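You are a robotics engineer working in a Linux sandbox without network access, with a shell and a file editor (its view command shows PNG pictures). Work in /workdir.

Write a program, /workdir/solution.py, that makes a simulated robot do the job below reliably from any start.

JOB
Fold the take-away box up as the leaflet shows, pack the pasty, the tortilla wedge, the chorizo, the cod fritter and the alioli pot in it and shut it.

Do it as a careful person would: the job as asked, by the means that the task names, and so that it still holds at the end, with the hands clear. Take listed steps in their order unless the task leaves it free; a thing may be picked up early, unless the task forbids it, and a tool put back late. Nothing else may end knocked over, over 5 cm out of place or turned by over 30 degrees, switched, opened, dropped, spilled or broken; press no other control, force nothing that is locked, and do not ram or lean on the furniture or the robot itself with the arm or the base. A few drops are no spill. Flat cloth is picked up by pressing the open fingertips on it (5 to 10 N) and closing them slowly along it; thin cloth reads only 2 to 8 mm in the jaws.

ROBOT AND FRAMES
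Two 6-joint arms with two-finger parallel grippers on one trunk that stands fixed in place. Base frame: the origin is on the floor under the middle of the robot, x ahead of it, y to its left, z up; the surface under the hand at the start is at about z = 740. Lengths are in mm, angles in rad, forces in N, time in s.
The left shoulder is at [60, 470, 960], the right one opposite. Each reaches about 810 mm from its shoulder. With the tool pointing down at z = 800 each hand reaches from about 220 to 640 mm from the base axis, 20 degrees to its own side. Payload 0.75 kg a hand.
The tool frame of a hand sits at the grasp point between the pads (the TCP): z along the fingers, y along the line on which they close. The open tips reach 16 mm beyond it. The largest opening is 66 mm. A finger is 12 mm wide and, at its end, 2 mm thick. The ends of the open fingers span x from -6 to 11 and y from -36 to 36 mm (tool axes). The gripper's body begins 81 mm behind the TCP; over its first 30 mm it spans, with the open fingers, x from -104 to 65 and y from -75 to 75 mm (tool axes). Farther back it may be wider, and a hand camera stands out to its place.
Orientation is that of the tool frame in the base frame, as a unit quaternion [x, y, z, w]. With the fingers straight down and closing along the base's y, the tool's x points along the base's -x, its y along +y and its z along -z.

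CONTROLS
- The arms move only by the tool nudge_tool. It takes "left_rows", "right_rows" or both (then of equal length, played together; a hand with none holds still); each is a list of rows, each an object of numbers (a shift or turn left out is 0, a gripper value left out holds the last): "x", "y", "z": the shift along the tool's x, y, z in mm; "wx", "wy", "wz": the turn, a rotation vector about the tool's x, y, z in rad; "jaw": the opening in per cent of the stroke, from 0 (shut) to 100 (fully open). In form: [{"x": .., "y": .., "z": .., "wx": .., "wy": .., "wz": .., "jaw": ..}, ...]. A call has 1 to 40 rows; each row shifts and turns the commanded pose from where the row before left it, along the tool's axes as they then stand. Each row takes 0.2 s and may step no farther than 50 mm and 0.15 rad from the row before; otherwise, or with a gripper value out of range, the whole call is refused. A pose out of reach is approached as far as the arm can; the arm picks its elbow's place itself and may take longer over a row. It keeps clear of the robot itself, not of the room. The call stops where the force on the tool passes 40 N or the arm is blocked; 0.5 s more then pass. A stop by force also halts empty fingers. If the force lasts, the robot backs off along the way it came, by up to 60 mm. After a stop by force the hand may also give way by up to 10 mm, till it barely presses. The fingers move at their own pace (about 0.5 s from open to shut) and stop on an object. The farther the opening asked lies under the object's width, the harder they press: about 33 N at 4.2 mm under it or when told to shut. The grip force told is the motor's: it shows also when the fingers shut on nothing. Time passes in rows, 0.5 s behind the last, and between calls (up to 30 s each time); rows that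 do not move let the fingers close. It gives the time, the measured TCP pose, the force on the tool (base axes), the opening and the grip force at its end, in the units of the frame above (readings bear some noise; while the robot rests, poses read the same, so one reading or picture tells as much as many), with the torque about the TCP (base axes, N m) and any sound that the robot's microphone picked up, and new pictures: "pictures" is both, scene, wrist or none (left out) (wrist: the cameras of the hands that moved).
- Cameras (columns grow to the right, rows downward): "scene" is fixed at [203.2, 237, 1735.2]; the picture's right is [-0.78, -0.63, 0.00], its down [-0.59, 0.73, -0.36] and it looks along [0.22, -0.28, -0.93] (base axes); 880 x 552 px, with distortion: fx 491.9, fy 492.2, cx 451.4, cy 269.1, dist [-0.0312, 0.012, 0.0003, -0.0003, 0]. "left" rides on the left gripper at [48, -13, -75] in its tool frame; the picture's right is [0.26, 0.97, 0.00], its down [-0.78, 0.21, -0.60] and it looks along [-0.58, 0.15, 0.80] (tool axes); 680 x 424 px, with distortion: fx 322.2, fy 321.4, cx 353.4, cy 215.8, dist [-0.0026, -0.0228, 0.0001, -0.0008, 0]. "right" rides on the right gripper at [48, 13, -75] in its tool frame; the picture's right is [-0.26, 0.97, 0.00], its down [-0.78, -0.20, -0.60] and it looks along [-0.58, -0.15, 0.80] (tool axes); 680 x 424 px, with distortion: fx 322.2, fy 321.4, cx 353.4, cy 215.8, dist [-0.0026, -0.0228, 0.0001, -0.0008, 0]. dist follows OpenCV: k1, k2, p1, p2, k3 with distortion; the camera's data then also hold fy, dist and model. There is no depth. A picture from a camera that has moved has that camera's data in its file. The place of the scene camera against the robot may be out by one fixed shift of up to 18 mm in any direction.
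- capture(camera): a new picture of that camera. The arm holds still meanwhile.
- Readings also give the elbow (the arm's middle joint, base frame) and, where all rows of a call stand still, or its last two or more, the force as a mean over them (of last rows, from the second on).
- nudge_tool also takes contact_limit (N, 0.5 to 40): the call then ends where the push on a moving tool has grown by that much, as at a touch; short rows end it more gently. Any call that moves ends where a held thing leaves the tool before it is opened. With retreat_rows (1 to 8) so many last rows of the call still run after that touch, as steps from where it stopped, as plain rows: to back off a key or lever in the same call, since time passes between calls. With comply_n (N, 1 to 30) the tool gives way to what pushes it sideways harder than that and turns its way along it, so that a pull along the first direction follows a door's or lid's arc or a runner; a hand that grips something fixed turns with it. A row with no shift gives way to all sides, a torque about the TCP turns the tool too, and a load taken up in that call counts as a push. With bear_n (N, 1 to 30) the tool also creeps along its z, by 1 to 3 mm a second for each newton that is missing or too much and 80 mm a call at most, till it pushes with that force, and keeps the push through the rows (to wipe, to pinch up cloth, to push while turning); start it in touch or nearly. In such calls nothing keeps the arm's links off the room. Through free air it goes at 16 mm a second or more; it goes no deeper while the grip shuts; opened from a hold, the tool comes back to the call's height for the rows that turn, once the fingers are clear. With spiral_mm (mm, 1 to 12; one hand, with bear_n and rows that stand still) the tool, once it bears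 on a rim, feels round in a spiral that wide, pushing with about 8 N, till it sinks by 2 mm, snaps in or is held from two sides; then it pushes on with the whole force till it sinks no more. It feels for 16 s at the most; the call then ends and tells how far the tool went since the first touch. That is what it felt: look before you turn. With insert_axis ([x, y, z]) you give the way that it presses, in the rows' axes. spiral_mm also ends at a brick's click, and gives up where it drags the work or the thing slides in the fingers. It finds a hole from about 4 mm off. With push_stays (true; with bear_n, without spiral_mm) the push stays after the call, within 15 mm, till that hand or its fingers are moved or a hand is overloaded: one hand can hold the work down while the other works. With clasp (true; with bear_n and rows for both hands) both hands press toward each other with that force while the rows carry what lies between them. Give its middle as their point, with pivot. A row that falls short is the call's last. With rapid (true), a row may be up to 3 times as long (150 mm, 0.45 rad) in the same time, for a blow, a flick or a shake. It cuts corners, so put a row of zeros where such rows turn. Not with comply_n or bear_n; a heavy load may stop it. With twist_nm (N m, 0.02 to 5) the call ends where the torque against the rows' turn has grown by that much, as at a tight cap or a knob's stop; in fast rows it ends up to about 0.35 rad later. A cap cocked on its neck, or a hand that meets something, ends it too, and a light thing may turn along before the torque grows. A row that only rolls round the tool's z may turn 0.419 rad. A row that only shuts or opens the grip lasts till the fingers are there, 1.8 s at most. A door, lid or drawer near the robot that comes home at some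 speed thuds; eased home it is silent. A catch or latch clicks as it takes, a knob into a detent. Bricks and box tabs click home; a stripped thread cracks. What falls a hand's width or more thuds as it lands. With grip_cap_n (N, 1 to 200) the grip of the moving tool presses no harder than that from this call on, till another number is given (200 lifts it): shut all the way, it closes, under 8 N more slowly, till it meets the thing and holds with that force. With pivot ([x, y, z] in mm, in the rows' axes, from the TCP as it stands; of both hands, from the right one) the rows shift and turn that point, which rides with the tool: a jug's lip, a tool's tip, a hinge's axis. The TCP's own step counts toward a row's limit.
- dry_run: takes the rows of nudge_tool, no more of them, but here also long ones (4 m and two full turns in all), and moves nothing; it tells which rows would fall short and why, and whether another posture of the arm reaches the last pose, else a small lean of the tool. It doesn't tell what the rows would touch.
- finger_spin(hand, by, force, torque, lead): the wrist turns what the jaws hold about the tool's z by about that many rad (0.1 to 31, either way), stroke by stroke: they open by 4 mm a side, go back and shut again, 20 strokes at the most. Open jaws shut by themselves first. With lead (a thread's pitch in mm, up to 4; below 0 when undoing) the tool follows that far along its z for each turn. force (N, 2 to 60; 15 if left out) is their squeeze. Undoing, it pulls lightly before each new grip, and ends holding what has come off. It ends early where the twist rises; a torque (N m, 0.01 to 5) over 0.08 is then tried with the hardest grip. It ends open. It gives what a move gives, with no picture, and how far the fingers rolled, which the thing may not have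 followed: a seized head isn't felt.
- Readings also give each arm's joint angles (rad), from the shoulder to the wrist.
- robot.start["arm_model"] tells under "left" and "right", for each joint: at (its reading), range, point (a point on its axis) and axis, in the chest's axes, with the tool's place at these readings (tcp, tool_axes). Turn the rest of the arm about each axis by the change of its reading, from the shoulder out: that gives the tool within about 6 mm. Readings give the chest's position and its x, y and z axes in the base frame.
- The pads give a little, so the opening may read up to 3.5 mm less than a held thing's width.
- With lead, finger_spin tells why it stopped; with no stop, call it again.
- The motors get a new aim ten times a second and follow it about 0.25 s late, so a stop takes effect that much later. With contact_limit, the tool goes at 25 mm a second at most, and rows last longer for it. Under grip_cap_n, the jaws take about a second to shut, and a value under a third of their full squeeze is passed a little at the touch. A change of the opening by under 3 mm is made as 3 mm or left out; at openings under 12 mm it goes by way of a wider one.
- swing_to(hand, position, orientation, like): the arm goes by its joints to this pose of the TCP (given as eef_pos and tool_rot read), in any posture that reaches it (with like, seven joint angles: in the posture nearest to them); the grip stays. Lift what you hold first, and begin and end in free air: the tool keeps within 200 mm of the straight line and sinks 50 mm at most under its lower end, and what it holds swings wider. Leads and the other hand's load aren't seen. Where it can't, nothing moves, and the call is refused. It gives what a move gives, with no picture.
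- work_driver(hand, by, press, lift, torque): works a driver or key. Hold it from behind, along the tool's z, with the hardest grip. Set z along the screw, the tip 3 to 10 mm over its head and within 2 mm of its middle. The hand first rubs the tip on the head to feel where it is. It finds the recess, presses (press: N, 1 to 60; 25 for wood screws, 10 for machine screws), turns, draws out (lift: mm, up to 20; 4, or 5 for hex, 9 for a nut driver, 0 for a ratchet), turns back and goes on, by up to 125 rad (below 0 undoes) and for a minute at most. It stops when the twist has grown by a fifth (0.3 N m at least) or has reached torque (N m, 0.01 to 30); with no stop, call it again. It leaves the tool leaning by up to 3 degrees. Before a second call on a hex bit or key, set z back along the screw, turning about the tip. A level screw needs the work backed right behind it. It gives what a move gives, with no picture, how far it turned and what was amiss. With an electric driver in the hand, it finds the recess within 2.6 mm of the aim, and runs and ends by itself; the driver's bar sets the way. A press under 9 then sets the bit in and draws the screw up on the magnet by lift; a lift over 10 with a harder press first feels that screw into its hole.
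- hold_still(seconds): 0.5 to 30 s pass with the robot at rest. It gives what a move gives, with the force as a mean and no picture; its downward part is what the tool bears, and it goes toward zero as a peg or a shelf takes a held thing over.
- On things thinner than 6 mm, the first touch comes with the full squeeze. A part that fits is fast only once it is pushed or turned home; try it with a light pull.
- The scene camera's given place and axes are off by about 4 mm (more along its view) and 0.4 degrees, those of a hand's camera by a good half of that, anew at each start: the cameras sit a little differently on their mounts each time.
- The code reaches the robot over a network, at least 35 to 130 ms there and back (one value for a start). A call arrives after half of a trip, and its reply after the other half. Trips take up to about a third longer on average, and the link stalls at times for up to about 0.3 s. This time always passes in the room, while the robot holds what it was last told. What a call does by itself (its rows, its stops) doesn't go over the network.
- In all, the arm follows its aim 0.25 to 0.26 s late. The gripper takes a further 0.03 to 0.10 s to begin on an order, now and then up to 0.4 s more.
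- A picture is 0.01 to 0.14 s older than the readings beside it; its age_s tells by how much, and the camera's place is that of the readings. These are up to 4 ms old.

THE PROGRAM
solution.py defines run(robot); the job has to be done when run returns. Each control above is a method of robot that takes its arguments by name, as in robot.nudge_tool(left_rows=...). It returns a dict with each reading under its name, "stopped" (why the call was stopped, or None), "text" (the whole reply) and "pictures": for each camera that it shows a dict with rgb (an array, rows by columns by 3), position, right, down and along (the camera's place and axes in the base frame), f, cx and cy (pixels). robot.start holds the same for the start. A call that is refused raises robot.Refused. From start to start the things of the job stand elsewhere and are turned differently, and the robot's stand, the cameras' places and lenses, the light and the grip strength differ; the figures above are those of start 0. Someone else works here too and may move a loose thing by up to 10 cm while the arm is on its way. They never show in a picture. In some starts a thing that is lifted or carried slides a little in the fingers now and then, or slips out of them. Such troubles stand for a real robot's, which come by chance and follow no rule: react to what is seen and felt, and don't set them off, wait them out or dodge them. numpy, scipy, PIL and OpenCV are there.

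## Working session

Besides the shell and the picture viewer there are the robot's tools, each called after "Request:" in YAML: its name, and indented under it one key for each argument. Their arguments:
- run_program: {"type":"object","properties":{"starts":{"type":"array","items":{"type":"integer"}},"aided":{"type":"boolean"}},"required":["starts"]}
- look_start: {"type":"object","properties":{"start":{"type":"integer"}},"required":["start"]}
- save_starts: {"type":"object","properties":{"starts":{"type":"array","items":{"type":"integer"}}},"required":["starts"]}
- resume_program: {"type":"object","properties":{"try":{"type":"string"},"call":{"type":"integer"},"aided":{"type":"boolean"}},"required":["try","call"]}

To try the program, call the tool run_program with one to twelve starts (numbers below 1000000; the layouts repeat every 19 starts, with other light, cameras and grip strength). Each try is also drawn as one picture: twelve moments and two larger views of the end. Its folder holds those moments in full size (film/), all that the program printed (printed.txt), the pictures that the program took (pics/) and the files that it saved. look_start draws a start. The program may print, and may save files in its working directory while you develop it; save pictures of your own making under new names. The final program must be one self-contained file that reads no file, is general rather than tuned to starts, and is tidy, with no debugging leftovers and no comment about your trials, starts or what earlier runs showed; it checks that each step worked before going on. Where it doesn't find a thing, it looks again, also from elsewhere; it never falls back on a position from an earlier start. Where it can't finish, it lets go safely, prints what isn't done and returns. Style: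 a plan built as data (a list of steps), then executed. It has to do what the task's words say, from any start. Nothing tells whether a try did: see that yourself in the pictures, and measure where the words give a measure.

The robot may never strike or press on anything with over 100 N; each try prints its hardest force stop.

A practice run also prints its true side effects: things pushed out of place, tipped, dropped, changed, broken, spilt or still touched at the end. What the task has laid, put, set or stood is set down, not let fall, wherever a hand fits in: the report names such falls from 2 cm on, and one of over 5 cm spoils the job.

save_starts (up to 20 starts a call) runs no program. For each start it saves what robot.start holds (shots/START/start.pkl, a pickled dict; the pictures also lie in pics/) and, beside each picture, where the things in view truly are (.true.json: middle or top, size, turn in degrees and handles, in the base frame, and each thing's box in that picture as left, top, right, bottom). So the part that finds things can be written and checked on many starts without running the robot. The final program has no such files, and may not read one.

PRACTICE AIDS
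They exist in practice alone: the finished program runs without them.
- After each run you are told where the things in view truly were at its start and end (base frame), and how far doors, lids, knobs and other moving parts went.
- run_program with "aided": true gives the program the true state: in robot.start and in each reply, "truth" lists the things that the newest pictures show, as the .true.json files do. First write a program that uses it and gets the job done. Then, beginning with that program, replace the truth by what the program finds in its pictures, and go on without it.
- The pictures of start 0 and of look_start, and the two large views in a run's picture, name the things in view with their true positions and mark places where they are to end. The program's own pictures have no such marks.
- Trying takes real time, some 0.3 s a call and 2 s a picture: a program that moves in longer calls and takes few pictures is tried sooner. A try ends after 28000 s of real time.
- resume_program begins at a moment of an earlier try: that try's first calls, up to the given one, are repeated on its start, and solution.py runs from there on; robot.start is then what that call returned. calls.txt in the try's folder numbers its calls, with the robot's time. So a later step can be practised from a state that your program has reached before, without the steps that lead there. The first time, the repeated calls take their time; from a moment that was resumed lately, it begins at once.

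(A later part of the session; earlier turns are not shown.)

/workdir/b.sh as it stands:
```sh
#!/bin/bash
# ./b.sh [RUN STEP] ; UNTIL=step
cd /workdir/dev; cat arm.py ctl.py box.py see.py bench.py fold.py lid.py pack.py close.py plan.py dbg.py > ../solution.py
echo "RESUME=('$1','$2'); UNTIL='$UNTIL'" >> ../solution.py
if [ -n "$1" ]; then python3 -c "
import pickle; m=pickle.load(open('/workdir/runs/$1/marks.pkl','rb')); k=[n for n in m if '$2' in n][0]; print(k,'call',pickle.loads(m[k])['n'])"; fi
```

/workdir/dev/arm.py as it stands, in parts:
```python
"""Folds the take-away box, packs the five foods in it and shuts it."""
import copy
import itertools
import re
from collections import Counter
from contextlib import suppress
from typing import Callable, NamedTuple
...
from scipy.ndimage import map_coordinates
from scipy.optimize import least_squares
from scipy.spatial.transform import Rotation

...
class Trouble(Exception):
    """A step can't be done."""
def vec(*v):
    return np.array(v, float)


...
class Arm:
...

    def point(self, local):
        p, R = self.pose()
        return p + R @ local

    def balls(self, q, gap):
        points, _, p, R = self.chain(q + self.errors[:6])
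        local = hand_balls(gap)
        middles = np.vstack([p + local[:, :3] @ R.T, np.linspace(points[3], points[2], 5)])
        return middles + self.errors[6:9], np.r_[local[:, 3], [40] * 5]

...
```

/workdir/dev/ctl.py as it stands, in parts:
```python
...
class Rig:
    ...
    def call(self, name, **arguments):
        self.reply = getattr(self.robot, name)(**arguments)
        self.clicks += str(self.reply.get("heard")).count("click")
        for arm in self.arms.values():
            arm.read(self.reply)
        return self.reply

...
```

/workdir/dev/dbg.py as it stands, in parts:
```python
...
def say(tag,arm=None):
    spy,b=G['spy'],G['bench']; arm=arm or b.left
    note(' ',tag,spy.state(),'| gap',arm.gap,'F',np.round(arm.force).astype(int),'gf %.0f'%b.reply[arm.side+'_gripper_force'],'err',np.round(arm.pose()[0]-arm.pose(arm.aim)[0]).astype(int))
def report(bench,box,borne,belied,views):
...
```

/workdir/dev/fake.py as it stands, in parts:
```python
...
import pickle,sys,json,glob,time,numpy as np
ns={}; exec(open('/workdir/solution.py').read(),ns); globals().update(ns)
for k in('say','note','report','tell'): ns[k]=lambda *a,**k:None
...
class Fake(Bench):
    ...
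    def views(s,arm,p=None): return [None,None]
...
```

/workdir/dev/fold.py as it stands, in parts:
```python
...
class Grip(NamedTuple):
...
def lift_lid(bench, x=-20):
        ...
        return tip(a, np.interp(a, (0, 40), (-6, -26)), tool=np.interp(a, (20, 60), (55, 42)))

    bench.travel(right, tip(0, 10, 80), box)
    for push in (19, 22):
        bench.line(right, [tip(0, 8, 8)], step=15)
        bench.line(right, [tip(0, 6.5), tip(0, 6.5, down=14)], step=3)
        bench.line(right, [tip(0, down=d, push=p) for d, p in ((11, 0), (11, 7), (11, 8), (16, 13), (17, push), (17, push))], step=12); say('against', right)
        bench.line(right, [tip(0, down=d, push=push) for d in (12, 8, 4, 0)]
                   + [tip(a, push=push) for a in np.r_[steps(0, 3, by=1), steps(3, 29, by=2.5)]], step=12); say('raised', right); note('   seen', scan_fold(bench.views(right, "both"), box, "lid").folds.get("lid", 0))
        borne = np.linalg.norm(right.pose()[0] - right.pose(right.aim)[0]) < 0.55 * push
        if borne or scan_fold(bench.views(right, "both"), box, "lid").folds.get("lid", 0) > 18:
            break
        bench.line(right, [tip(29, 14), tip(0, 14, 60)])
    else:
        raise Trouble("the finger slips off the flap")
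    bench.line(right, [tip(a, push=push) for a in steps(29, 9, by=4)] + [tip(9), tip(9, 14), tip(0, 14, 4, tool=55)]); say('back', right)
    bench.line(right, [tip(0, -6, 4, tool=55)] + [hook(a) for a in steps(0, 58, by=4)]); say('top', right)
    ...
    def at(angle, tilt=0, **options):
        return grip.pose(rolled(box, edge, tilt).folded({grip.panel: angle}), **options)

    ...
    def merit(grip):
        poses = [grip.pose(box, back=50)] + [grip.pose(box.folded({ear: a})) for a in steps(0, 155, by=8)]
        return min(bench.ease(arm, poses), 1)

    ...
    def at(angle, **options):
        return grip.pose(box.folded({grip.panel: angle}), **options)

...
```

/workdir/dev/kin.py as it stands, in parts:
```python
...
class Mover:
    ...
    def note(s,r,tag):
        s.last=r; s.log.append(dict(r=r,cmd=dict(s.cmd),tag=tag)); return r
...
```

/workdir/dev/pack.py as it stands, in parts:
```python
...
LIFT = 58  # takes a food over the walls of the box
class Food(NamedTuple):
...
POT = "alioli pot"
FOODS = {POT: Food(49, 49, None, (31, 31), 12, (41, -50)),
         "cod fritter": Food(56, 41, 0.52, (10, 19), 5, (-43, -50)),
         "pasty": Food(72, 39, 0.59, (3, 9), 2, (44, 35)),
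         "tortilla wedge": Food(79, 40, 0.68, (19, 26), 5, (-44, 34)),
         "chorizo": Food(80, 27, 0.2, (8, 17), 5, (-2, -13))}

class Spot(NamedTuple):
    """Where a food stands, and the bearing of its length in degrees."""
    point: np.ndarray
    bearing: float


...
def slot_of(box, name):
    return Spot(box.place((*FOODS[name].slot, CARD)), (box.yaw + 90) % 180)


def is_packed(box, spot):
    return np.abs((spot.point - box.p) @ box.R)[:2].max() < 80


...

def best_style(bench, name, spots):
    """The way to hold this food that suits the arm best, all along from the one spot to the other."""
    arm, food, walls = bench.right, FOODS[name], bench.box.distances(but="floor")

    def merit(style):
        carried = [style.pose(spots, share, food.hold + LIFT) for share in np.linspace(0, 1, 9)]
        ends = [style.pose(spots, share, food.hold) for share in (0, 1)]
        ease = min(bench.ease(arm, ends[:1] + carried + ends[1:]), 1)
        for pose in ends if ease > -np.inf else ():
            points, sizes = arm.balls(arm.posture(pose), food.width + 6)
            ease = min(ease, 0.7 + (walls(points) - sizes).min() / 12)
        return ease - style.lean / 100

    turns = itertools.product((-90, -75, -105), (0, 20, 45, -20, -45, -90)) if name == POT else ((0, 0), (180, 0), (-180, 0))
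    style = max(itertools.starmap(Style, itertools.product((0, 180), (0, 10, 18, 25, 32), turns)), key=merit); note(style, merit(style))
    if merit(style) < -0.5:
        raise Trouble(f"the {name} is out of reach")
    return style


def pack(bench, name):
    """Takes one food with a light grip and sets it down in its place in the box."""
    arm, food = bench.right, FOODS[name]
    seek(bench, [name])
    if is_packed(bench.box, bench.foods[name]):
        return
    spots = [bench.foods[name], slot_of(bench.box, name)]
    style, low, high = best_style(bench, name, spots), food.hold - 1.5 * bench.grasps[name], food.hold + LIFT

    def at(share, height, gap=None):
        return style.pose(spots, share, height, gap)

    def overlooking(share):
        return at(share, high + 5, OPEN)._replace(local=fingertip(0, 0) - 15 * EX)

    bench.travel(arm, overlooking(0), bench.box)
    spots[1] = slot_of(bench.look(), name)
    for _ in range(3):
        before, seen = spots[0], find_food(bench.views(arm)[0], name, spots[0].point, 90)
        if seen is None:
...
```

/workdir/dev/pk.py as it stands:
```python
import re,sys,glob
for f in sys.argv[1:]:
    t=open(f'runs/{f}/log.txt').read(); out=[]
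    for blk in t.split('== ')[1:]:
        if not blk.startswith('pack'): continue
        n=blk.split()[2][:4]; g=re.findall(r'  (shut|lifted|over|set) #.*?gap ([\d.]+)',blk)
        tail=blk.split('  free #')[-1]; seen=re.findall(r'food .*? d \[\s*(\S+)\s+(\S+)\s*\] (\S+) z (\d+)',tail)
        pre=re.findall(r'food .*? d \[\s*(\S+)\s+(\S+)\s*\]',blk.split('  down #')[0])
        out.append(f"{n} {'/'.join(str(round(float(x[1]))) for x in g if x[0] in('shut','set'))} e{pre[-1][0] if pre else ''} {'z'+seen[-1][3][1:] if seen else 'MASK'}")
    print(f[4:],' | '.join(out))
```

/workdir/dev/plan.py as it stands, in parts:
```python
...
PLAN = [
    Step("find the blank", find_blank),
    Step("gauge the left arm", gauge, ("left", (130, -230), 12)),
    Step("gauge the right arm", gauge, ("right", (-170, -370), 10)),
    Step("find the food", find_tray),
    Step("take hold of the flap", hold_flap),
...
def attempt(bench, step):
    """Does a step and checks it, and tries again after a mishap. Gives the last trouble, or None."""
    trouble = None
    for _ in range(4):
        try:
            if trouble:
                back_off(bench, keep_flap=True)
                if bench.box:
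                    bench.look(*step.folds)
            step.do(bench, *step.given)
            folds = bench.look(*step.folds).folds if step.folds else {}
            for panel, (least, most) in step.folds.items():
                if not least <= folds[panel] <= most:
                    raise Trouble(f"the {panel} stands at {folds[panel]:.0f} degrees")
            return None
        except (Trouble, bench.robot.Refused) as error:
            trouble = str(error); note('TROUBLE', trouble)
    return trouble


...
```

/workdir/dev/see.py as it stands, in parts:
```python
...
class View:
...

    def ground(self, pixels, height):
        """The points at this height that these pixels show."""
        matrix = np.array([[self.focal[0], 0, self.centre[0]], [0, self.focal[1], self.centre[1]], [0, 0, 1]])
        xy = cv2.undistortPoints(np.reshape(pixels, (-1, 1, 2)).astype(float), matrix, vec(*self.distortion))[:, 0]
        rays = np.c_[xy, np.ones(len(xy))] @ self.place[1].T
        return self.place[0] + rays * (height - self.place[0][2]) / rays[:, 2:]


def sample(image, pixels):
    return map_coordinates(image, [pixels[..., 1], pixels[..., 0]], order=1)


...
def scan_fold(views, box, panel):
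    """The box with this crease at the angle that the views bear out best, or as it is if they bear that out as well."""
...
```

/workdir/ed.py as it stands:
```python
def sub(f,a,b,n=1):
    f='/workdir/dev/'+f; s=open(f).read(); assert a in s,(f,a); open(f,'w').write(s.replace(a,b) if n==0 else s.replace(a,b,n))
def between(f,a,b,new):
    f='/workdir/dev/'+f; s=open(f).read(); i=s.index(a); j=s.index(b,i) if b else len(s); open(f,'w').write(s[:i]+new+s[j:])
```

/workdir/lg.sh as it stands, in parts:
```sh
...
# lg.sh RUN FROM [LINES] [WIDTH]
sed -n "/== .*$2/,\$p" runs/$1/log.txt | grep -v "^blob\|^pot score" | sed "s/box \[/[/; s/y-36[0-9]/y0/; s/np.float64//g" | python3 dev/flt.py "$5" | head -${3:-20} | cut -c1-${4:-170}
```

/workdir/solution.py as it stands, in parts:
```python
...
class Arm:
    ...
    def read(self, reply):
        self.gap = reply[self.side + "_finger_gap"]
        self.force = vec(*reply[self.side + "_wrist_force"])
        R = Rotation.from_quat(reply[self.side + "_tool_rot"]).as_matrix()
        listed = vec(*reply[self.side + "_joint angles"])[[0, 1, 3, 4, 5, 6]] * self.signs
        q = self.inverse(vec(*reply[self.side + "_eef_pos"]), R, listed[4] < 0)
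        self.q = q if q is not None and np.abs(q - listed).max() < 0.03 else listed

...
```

```bash
cd /workdir; cat > /tmp/e.py <<'E'
import sys; sys.path.insert(0,'/workdir')
from ed import *
between('pack.py','FOODS = {POT','\n\nclass Spot','''FOODS = {"pasty": Food(72, 39, 0.59, (3, 9), 2, (45, 35)),
         "tortilla wedge": Food(79, 40, 0.68, (19, 26), 5, (-48, 34)),
         "chorizo": Food(80, 27, 0.2, (8, 17), 5, (0, 12)),
         "cod fritter": Food(56, 41, 0.52, (10, 19), 5, (-43, -52)),
         POT: Food(49, 49, None, (31, 31), 12, (42, -52))}
''')
sub('pack.py','''def best_style(bench, name, spots):
    """The way to hold this food that suits the arm best, all along from the one spot to the other."""''','''def best_style(bench, name, spots):
    """The way to hold this food that suits the arm best, all along from the one spot to the other, or None."""''')
between('pack.py','    if merit(style) < -0.5:','def pack(bench','''    return style if merit(style) > (0.3 if is_packed(bench.box, spots[0]) else -0.5) else None


''')
between('pack.py','    if is_packed(bench.box, bench.foods[name]):','    def at(share, height','''    spots = [bench.foods[name], slot_of(bench.box, name)]
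    style, low, high = best_style(bench, name, spots), food.hold - 1.5 * bench.grasps[name], food.hold + LIFT
    if is_packed(bench.box, spots[0]) and (style is None or np.linalg.norm(spots[0].point - spots[1].point) < 18):
        return  # it has slipped into the box, and is best left where it lies

''')
sub('pack.py','''    def at(share, height, gap=None):
        return''','''    def at(share, height, gap=None):
        if style is None:
            raise Trouble(f"the {name} is out of reach")
        return''')
sub('pack.py','food.hold - 1.5 * bench.grasps[name]','max(food.hold - 1.5 * bench.grasps[name], 0)')
sub('fold.py','''; note('   seen', scan_fold(bench.views(right, "both"), box, "lid").folds.get("lid", 0))''','')
E
python3 /tmp/e.py; ./b.sh; cd dev; NOTE=1 python3 fake.py 0 5 9 13 2>&1 | grep -a "Style\|pack\|Trouble\|Error" | sed 's/np.float64//' | cut -c1-110; grep -n "FOODS\|foods" fake.py | head
```

```text
     Style(flip=180, lean=0, turns=(0, 0)) 0.8909198663353516
     Style(flip=0, lean=0, turns=(0, 0)) 0.5896444687520741
0 | pack the tortilla wedge | r jump 0.13 reach 600 q4 0.65 lim 0.10 room 46 rows 126 | l jump 0.00 reach 518 
     Style(flip=0, lean=10, turns=(0, 0)) 0.9
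     Style(flip=0, lean=25, turns=(0, 0)) 0.339045114730431
     Style(flip=180, lean=18, turns=(-90, -45)) 0.8200000000000001
     Style(flip=180, lean=0, turns=(0, 0)) 0.8909198663353516
     Style(flip=0, lean=0, turns=(0, 0)) 0.5896444687520741
5 | pack the tortilla wedge | r jump 0.12 reach 600 q4 0.62 lim 0.10 room 46 rows 126 | l jump 0.00 reach 518 
     Style(flip=0, lean=10, turns=(0, 0)) 0.9
     Style(flip=0, lean=25, turns=(0, 0)) 0.339045114730431
     Style(flip=180, lean=18, turns=(-90, -45)) 0.8200000000000001
     Style(flip=180, lean=0, turns=(0, 0)) 0.8909198663353516
     Style(flip=0, lean=0, turns=(0, 0)) 0.5896444687520741
9 | pack the tortilla wedge | r jump 0.12 reach 600 q4 0.87 lim 0.10 room 46 rows 107 | l jump 0.00 reach 518 
     Style(flip=0, lean=10, turns=(0, 0)) 0.9
     Style(flip=0, lean=25, turns=(0, 0)) 0.339045114730431
     Style(flip=180, lean=18, turns=(-90, -45)) 0.8200000000000001
     Style(flip=0, lean=0, turns=(0, 0)) 0.8909198663353514
     Style(flip=180, lean=10, turns=(0, 0)) 0.5032883351539675
     Style(flip=0, lean=10, turns=(0, 0)) 0.9
     Style(flip=0, lean=25, turns=(0, 0)) 0.15768422738092336
13 | pack the cod fritter | r jump 0.10 reach 597 q4 0.91 lim 0.08 room 22 rows 120 | l jump 0.00 reach 515 q4
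     Style(flip=180, lean=18, turns=(-90, -45)) 0.8200000000000001
27:    ns['find_food']=lambda v,name,m,r: b.foods.get(name,F[name]); ns['scan_fold']=lambda v,b,p:b; ns['fit_camera']=lambda v,*a:(type('V',(),dict(place=None)),None); ns['agreement']=lambda *a:(100,0); ns['fit_arm']=lambda arm,s,box,u:(arm.errors,box,0)
30:        if step.do is pack: b.width=FOODS[step.given[0]].width
```

```bash
cd /workdir; cat > /tmp/e.py <<'E'
import sys; sys.path.insert(0,'/workdir')
from ed import *
sub('pack.py','max(food.hold - 1.5 * bench.grasps[name], 0)','food.hold - 1.5 * bench.grasps[name]')
sub('pack.py','(-48, 34)','(-44, 34)'); sub('pack.py','5, (0, 12)','5, (2, 12)'); sub('pack.py','(-43, -52)','(-43, -50)'); sub('pack.py','(42, -52)','(42, -51)')
E
python3 /tmp/e.py; ./b.sh; cd dev; python3 fake.py 0 5 9 13 16 2>&1 | grep -a "pack\|Trouble\|Error" | cut -c1-110
cat > ../final.py <<'E'
"""Builds the final solution.py: the dev sources without any logging."""
import ast,builtins,re,sys
src=''.join(open(f'/workdir/dev/{n}.py').read() for n in 'arm ctl box see bench fold lid pack close plan'.split())
lines=src.split('\n'); cuts=[]
for node in ast.walk(ast.parse(src)):
    if isinstance(node,ast.Expr) and isinstance(node.value,ast.Call) and getattr(node.value.func,'id','') in('say','note','report','tell'):
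        assert node.lineno==node.end_lineno; cuts.append((node.lineno-1,node.col_offset,node.end_col_offset))
for i,a,b in sorted(cuts,reverse=True):
    l=lines[i]; head=l[:a]
    lines[i]=(head[:-2]+l[b:]) if head.endswith('; ') else None if not head.strip() and not l[b:] else 1/0
out='\n'.join(l for l in lines if l is not None)
tree=ast.parse(out); names=[n for n in ast.walk(tree) if isinstance(n,ast.Name)]
defined={n.id for n in names if not isinstance(n.ctx,ast.Load)}|{n.name for n in ast.walk(tree) if isinstance(n,(ast.FunctionDef,ast.ClassDef,ast.ExceptHandler))}|{a.arg for a in ast.walk(tree) if isinstance(a,ast.arg)}|{(a.asname or a.name) for a in ast.walk(tree) if isinstance(a,ast.alias)}
used={n.id for n in names if isinstance(n.ctx,ast.Load)}|{n.attr for n in ast.walk(tree) if isinstance(n,ast.Attribute) and isinstance(n.ctx,ast.Load)}
print('undefined',{n.id for n in names}-defined-set(dir(builtins)),'unused',{d for d in defined-used if d and not d.startswith('_')})
print('attributes never read',{n.attr for n in ast.walk(tree) if isinstance(n,ast.Attribute)}-used,'| lines',out.count('\n'),'longest',max(map(len,out.split('\n'))),'semicolons',[l for l in out.split('\n') if '; ' in l and '"""' not in l][:3])
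open(sys.argv[1] if len(sys.argv)>1 else '/workdir/solution.py','w').write(out)
E
python3 ../final.py /tmp/final.py; grep -n "\.point(\|\.force\b" /tmp/final.py
```

```text
13 | pack the cod fritter | r jump 0.09 reach 595 q4 0.91 lim 0.09 room 22 rows 120 | l jump 0.00 reach 515 q4
undefined set() unused {'ground', 'least_squares', 'run'}
attributes never read set() | lines 1755 longest 136 semicolons ['    The origin is the middle of the floor; y points to the front wall and x to the far side.', '    The fresh crease is stiff and needs a deep grip; a shallow one then leaves the hand room to fold it all the way.']
137:        self.force = vec(*reply[self.side + "_wrist_force"])
```

```bash
cd /workdir; cat > /tmp/e.py <<'E'
import sys; sys.path.insert(0,'/workdir')
from ed import *
between('see.py','\n    def ground(self','\n\ndef sample(','')
sub('arm.py','from scipy.optimize import least_squares\n','')
between('arm.py','    def point(self, local):','    def balls(','')
sub('arm.py','''        self.force = vec(*reply[self.side + "_wrist_force"])\n''','')
sub('dbg.py','np.round(arm.force)','np.round(b.reply[arm.side+"_wrist_force"])')
sub('ctl.py','''        self.reply = getattr(self.robot, name)(**arguments)
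''','''        try:
            self.reply = getattr(self.robot, name)(**arguments)
        except self.robot.Refused as refusal:
            raise Trouble(f"the robot refuses: {refusal}") from None
''')
sub('plan.py','except (Trouble, bench.robot.Refused) as error:','except (Trouble, ValueError) as error:  # a ValueError comes of a picture with nothing to measure')
sub('arm.py','"""Folds the take-away box, packs the five foods in it and shuts it."""','''"""Folds the take-away box, packs the five foods in it and shuts it.

A model of the blank, with an angle for each crease, is fitted to the pictures before and after each fold. The same
fit first tells how each arm truly stands against its readings. PLAN, at the end, lists the steps; each is checked,
and tried again where it has not worked.
"""''')
E
python3 /tmp/e.py; ./b.sh; python3 final.py /tmp/final.py; sed -n '/def project/,/def sample/p' /tmp/final.py; cd dev; python3 fake.py 3 2>&1 | tail -3 | cut -c1-150
```

```text
undefined set() unused {'run'}
attributes never read set() | lines 1750 longest 136 semicolons ['fit first tells how each arm truly stands against its readings. PLAN, at the end, lists the steps; each is checked,', '    The origin is the middle of the floor; y points to the front wall and x to the far side.', '    The fresh crease is stiff and needs a deep grip; a shallow one then leaves the hand room to fold it all the way.']
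    def project(self, points):
        """The pixels of these points; those that lie far out of view are drawn in toward it."""
        local = (points - self.place[0]) @ self.place[1]
        xy = local[..., :2] / np.maximum(local[..., 2:], 10)
        r2 = np.minimum((xy ** 2).sum(-1, keepdims=True), 2.0)
        k1, k2, p1, p2, k3 = self.distortion
        skew = 2 * (xy @ vec(p2, p1))[..., None] * xy + r2 * vec(p2, p1)
        return (xy * (1 + r2 * (k1 + r2 * (k2 + r2 * k3))) + skew) * self.focal + self.centre


def sample(image, pixels):
3 | pack the cod fritter | r jump 0.08 reach 589 q4 0.90 lim 0.13 room 22 rows 130 | l jump 0.00 reach 518 q4 1.94 lim 0.26 room 140 rows 1.00 | 0.1s
3 | pack the alioli pot | r jump 0.07 reach 592 q4 0.83 lim 0.18 room 35 rows 123 | l jump 0.00 reach 518 q4 1.94 lim 0.26 room 140 rows 1.00 | 0.4s
3 | shut the box | r jump 0.19 reach 580 q4 0.60 lim 0.43 room 10 rows 159 | l jump 0.15 reach 524 q4 0.57 lim 0.28 room 26 rows 155 | 0.2s
```

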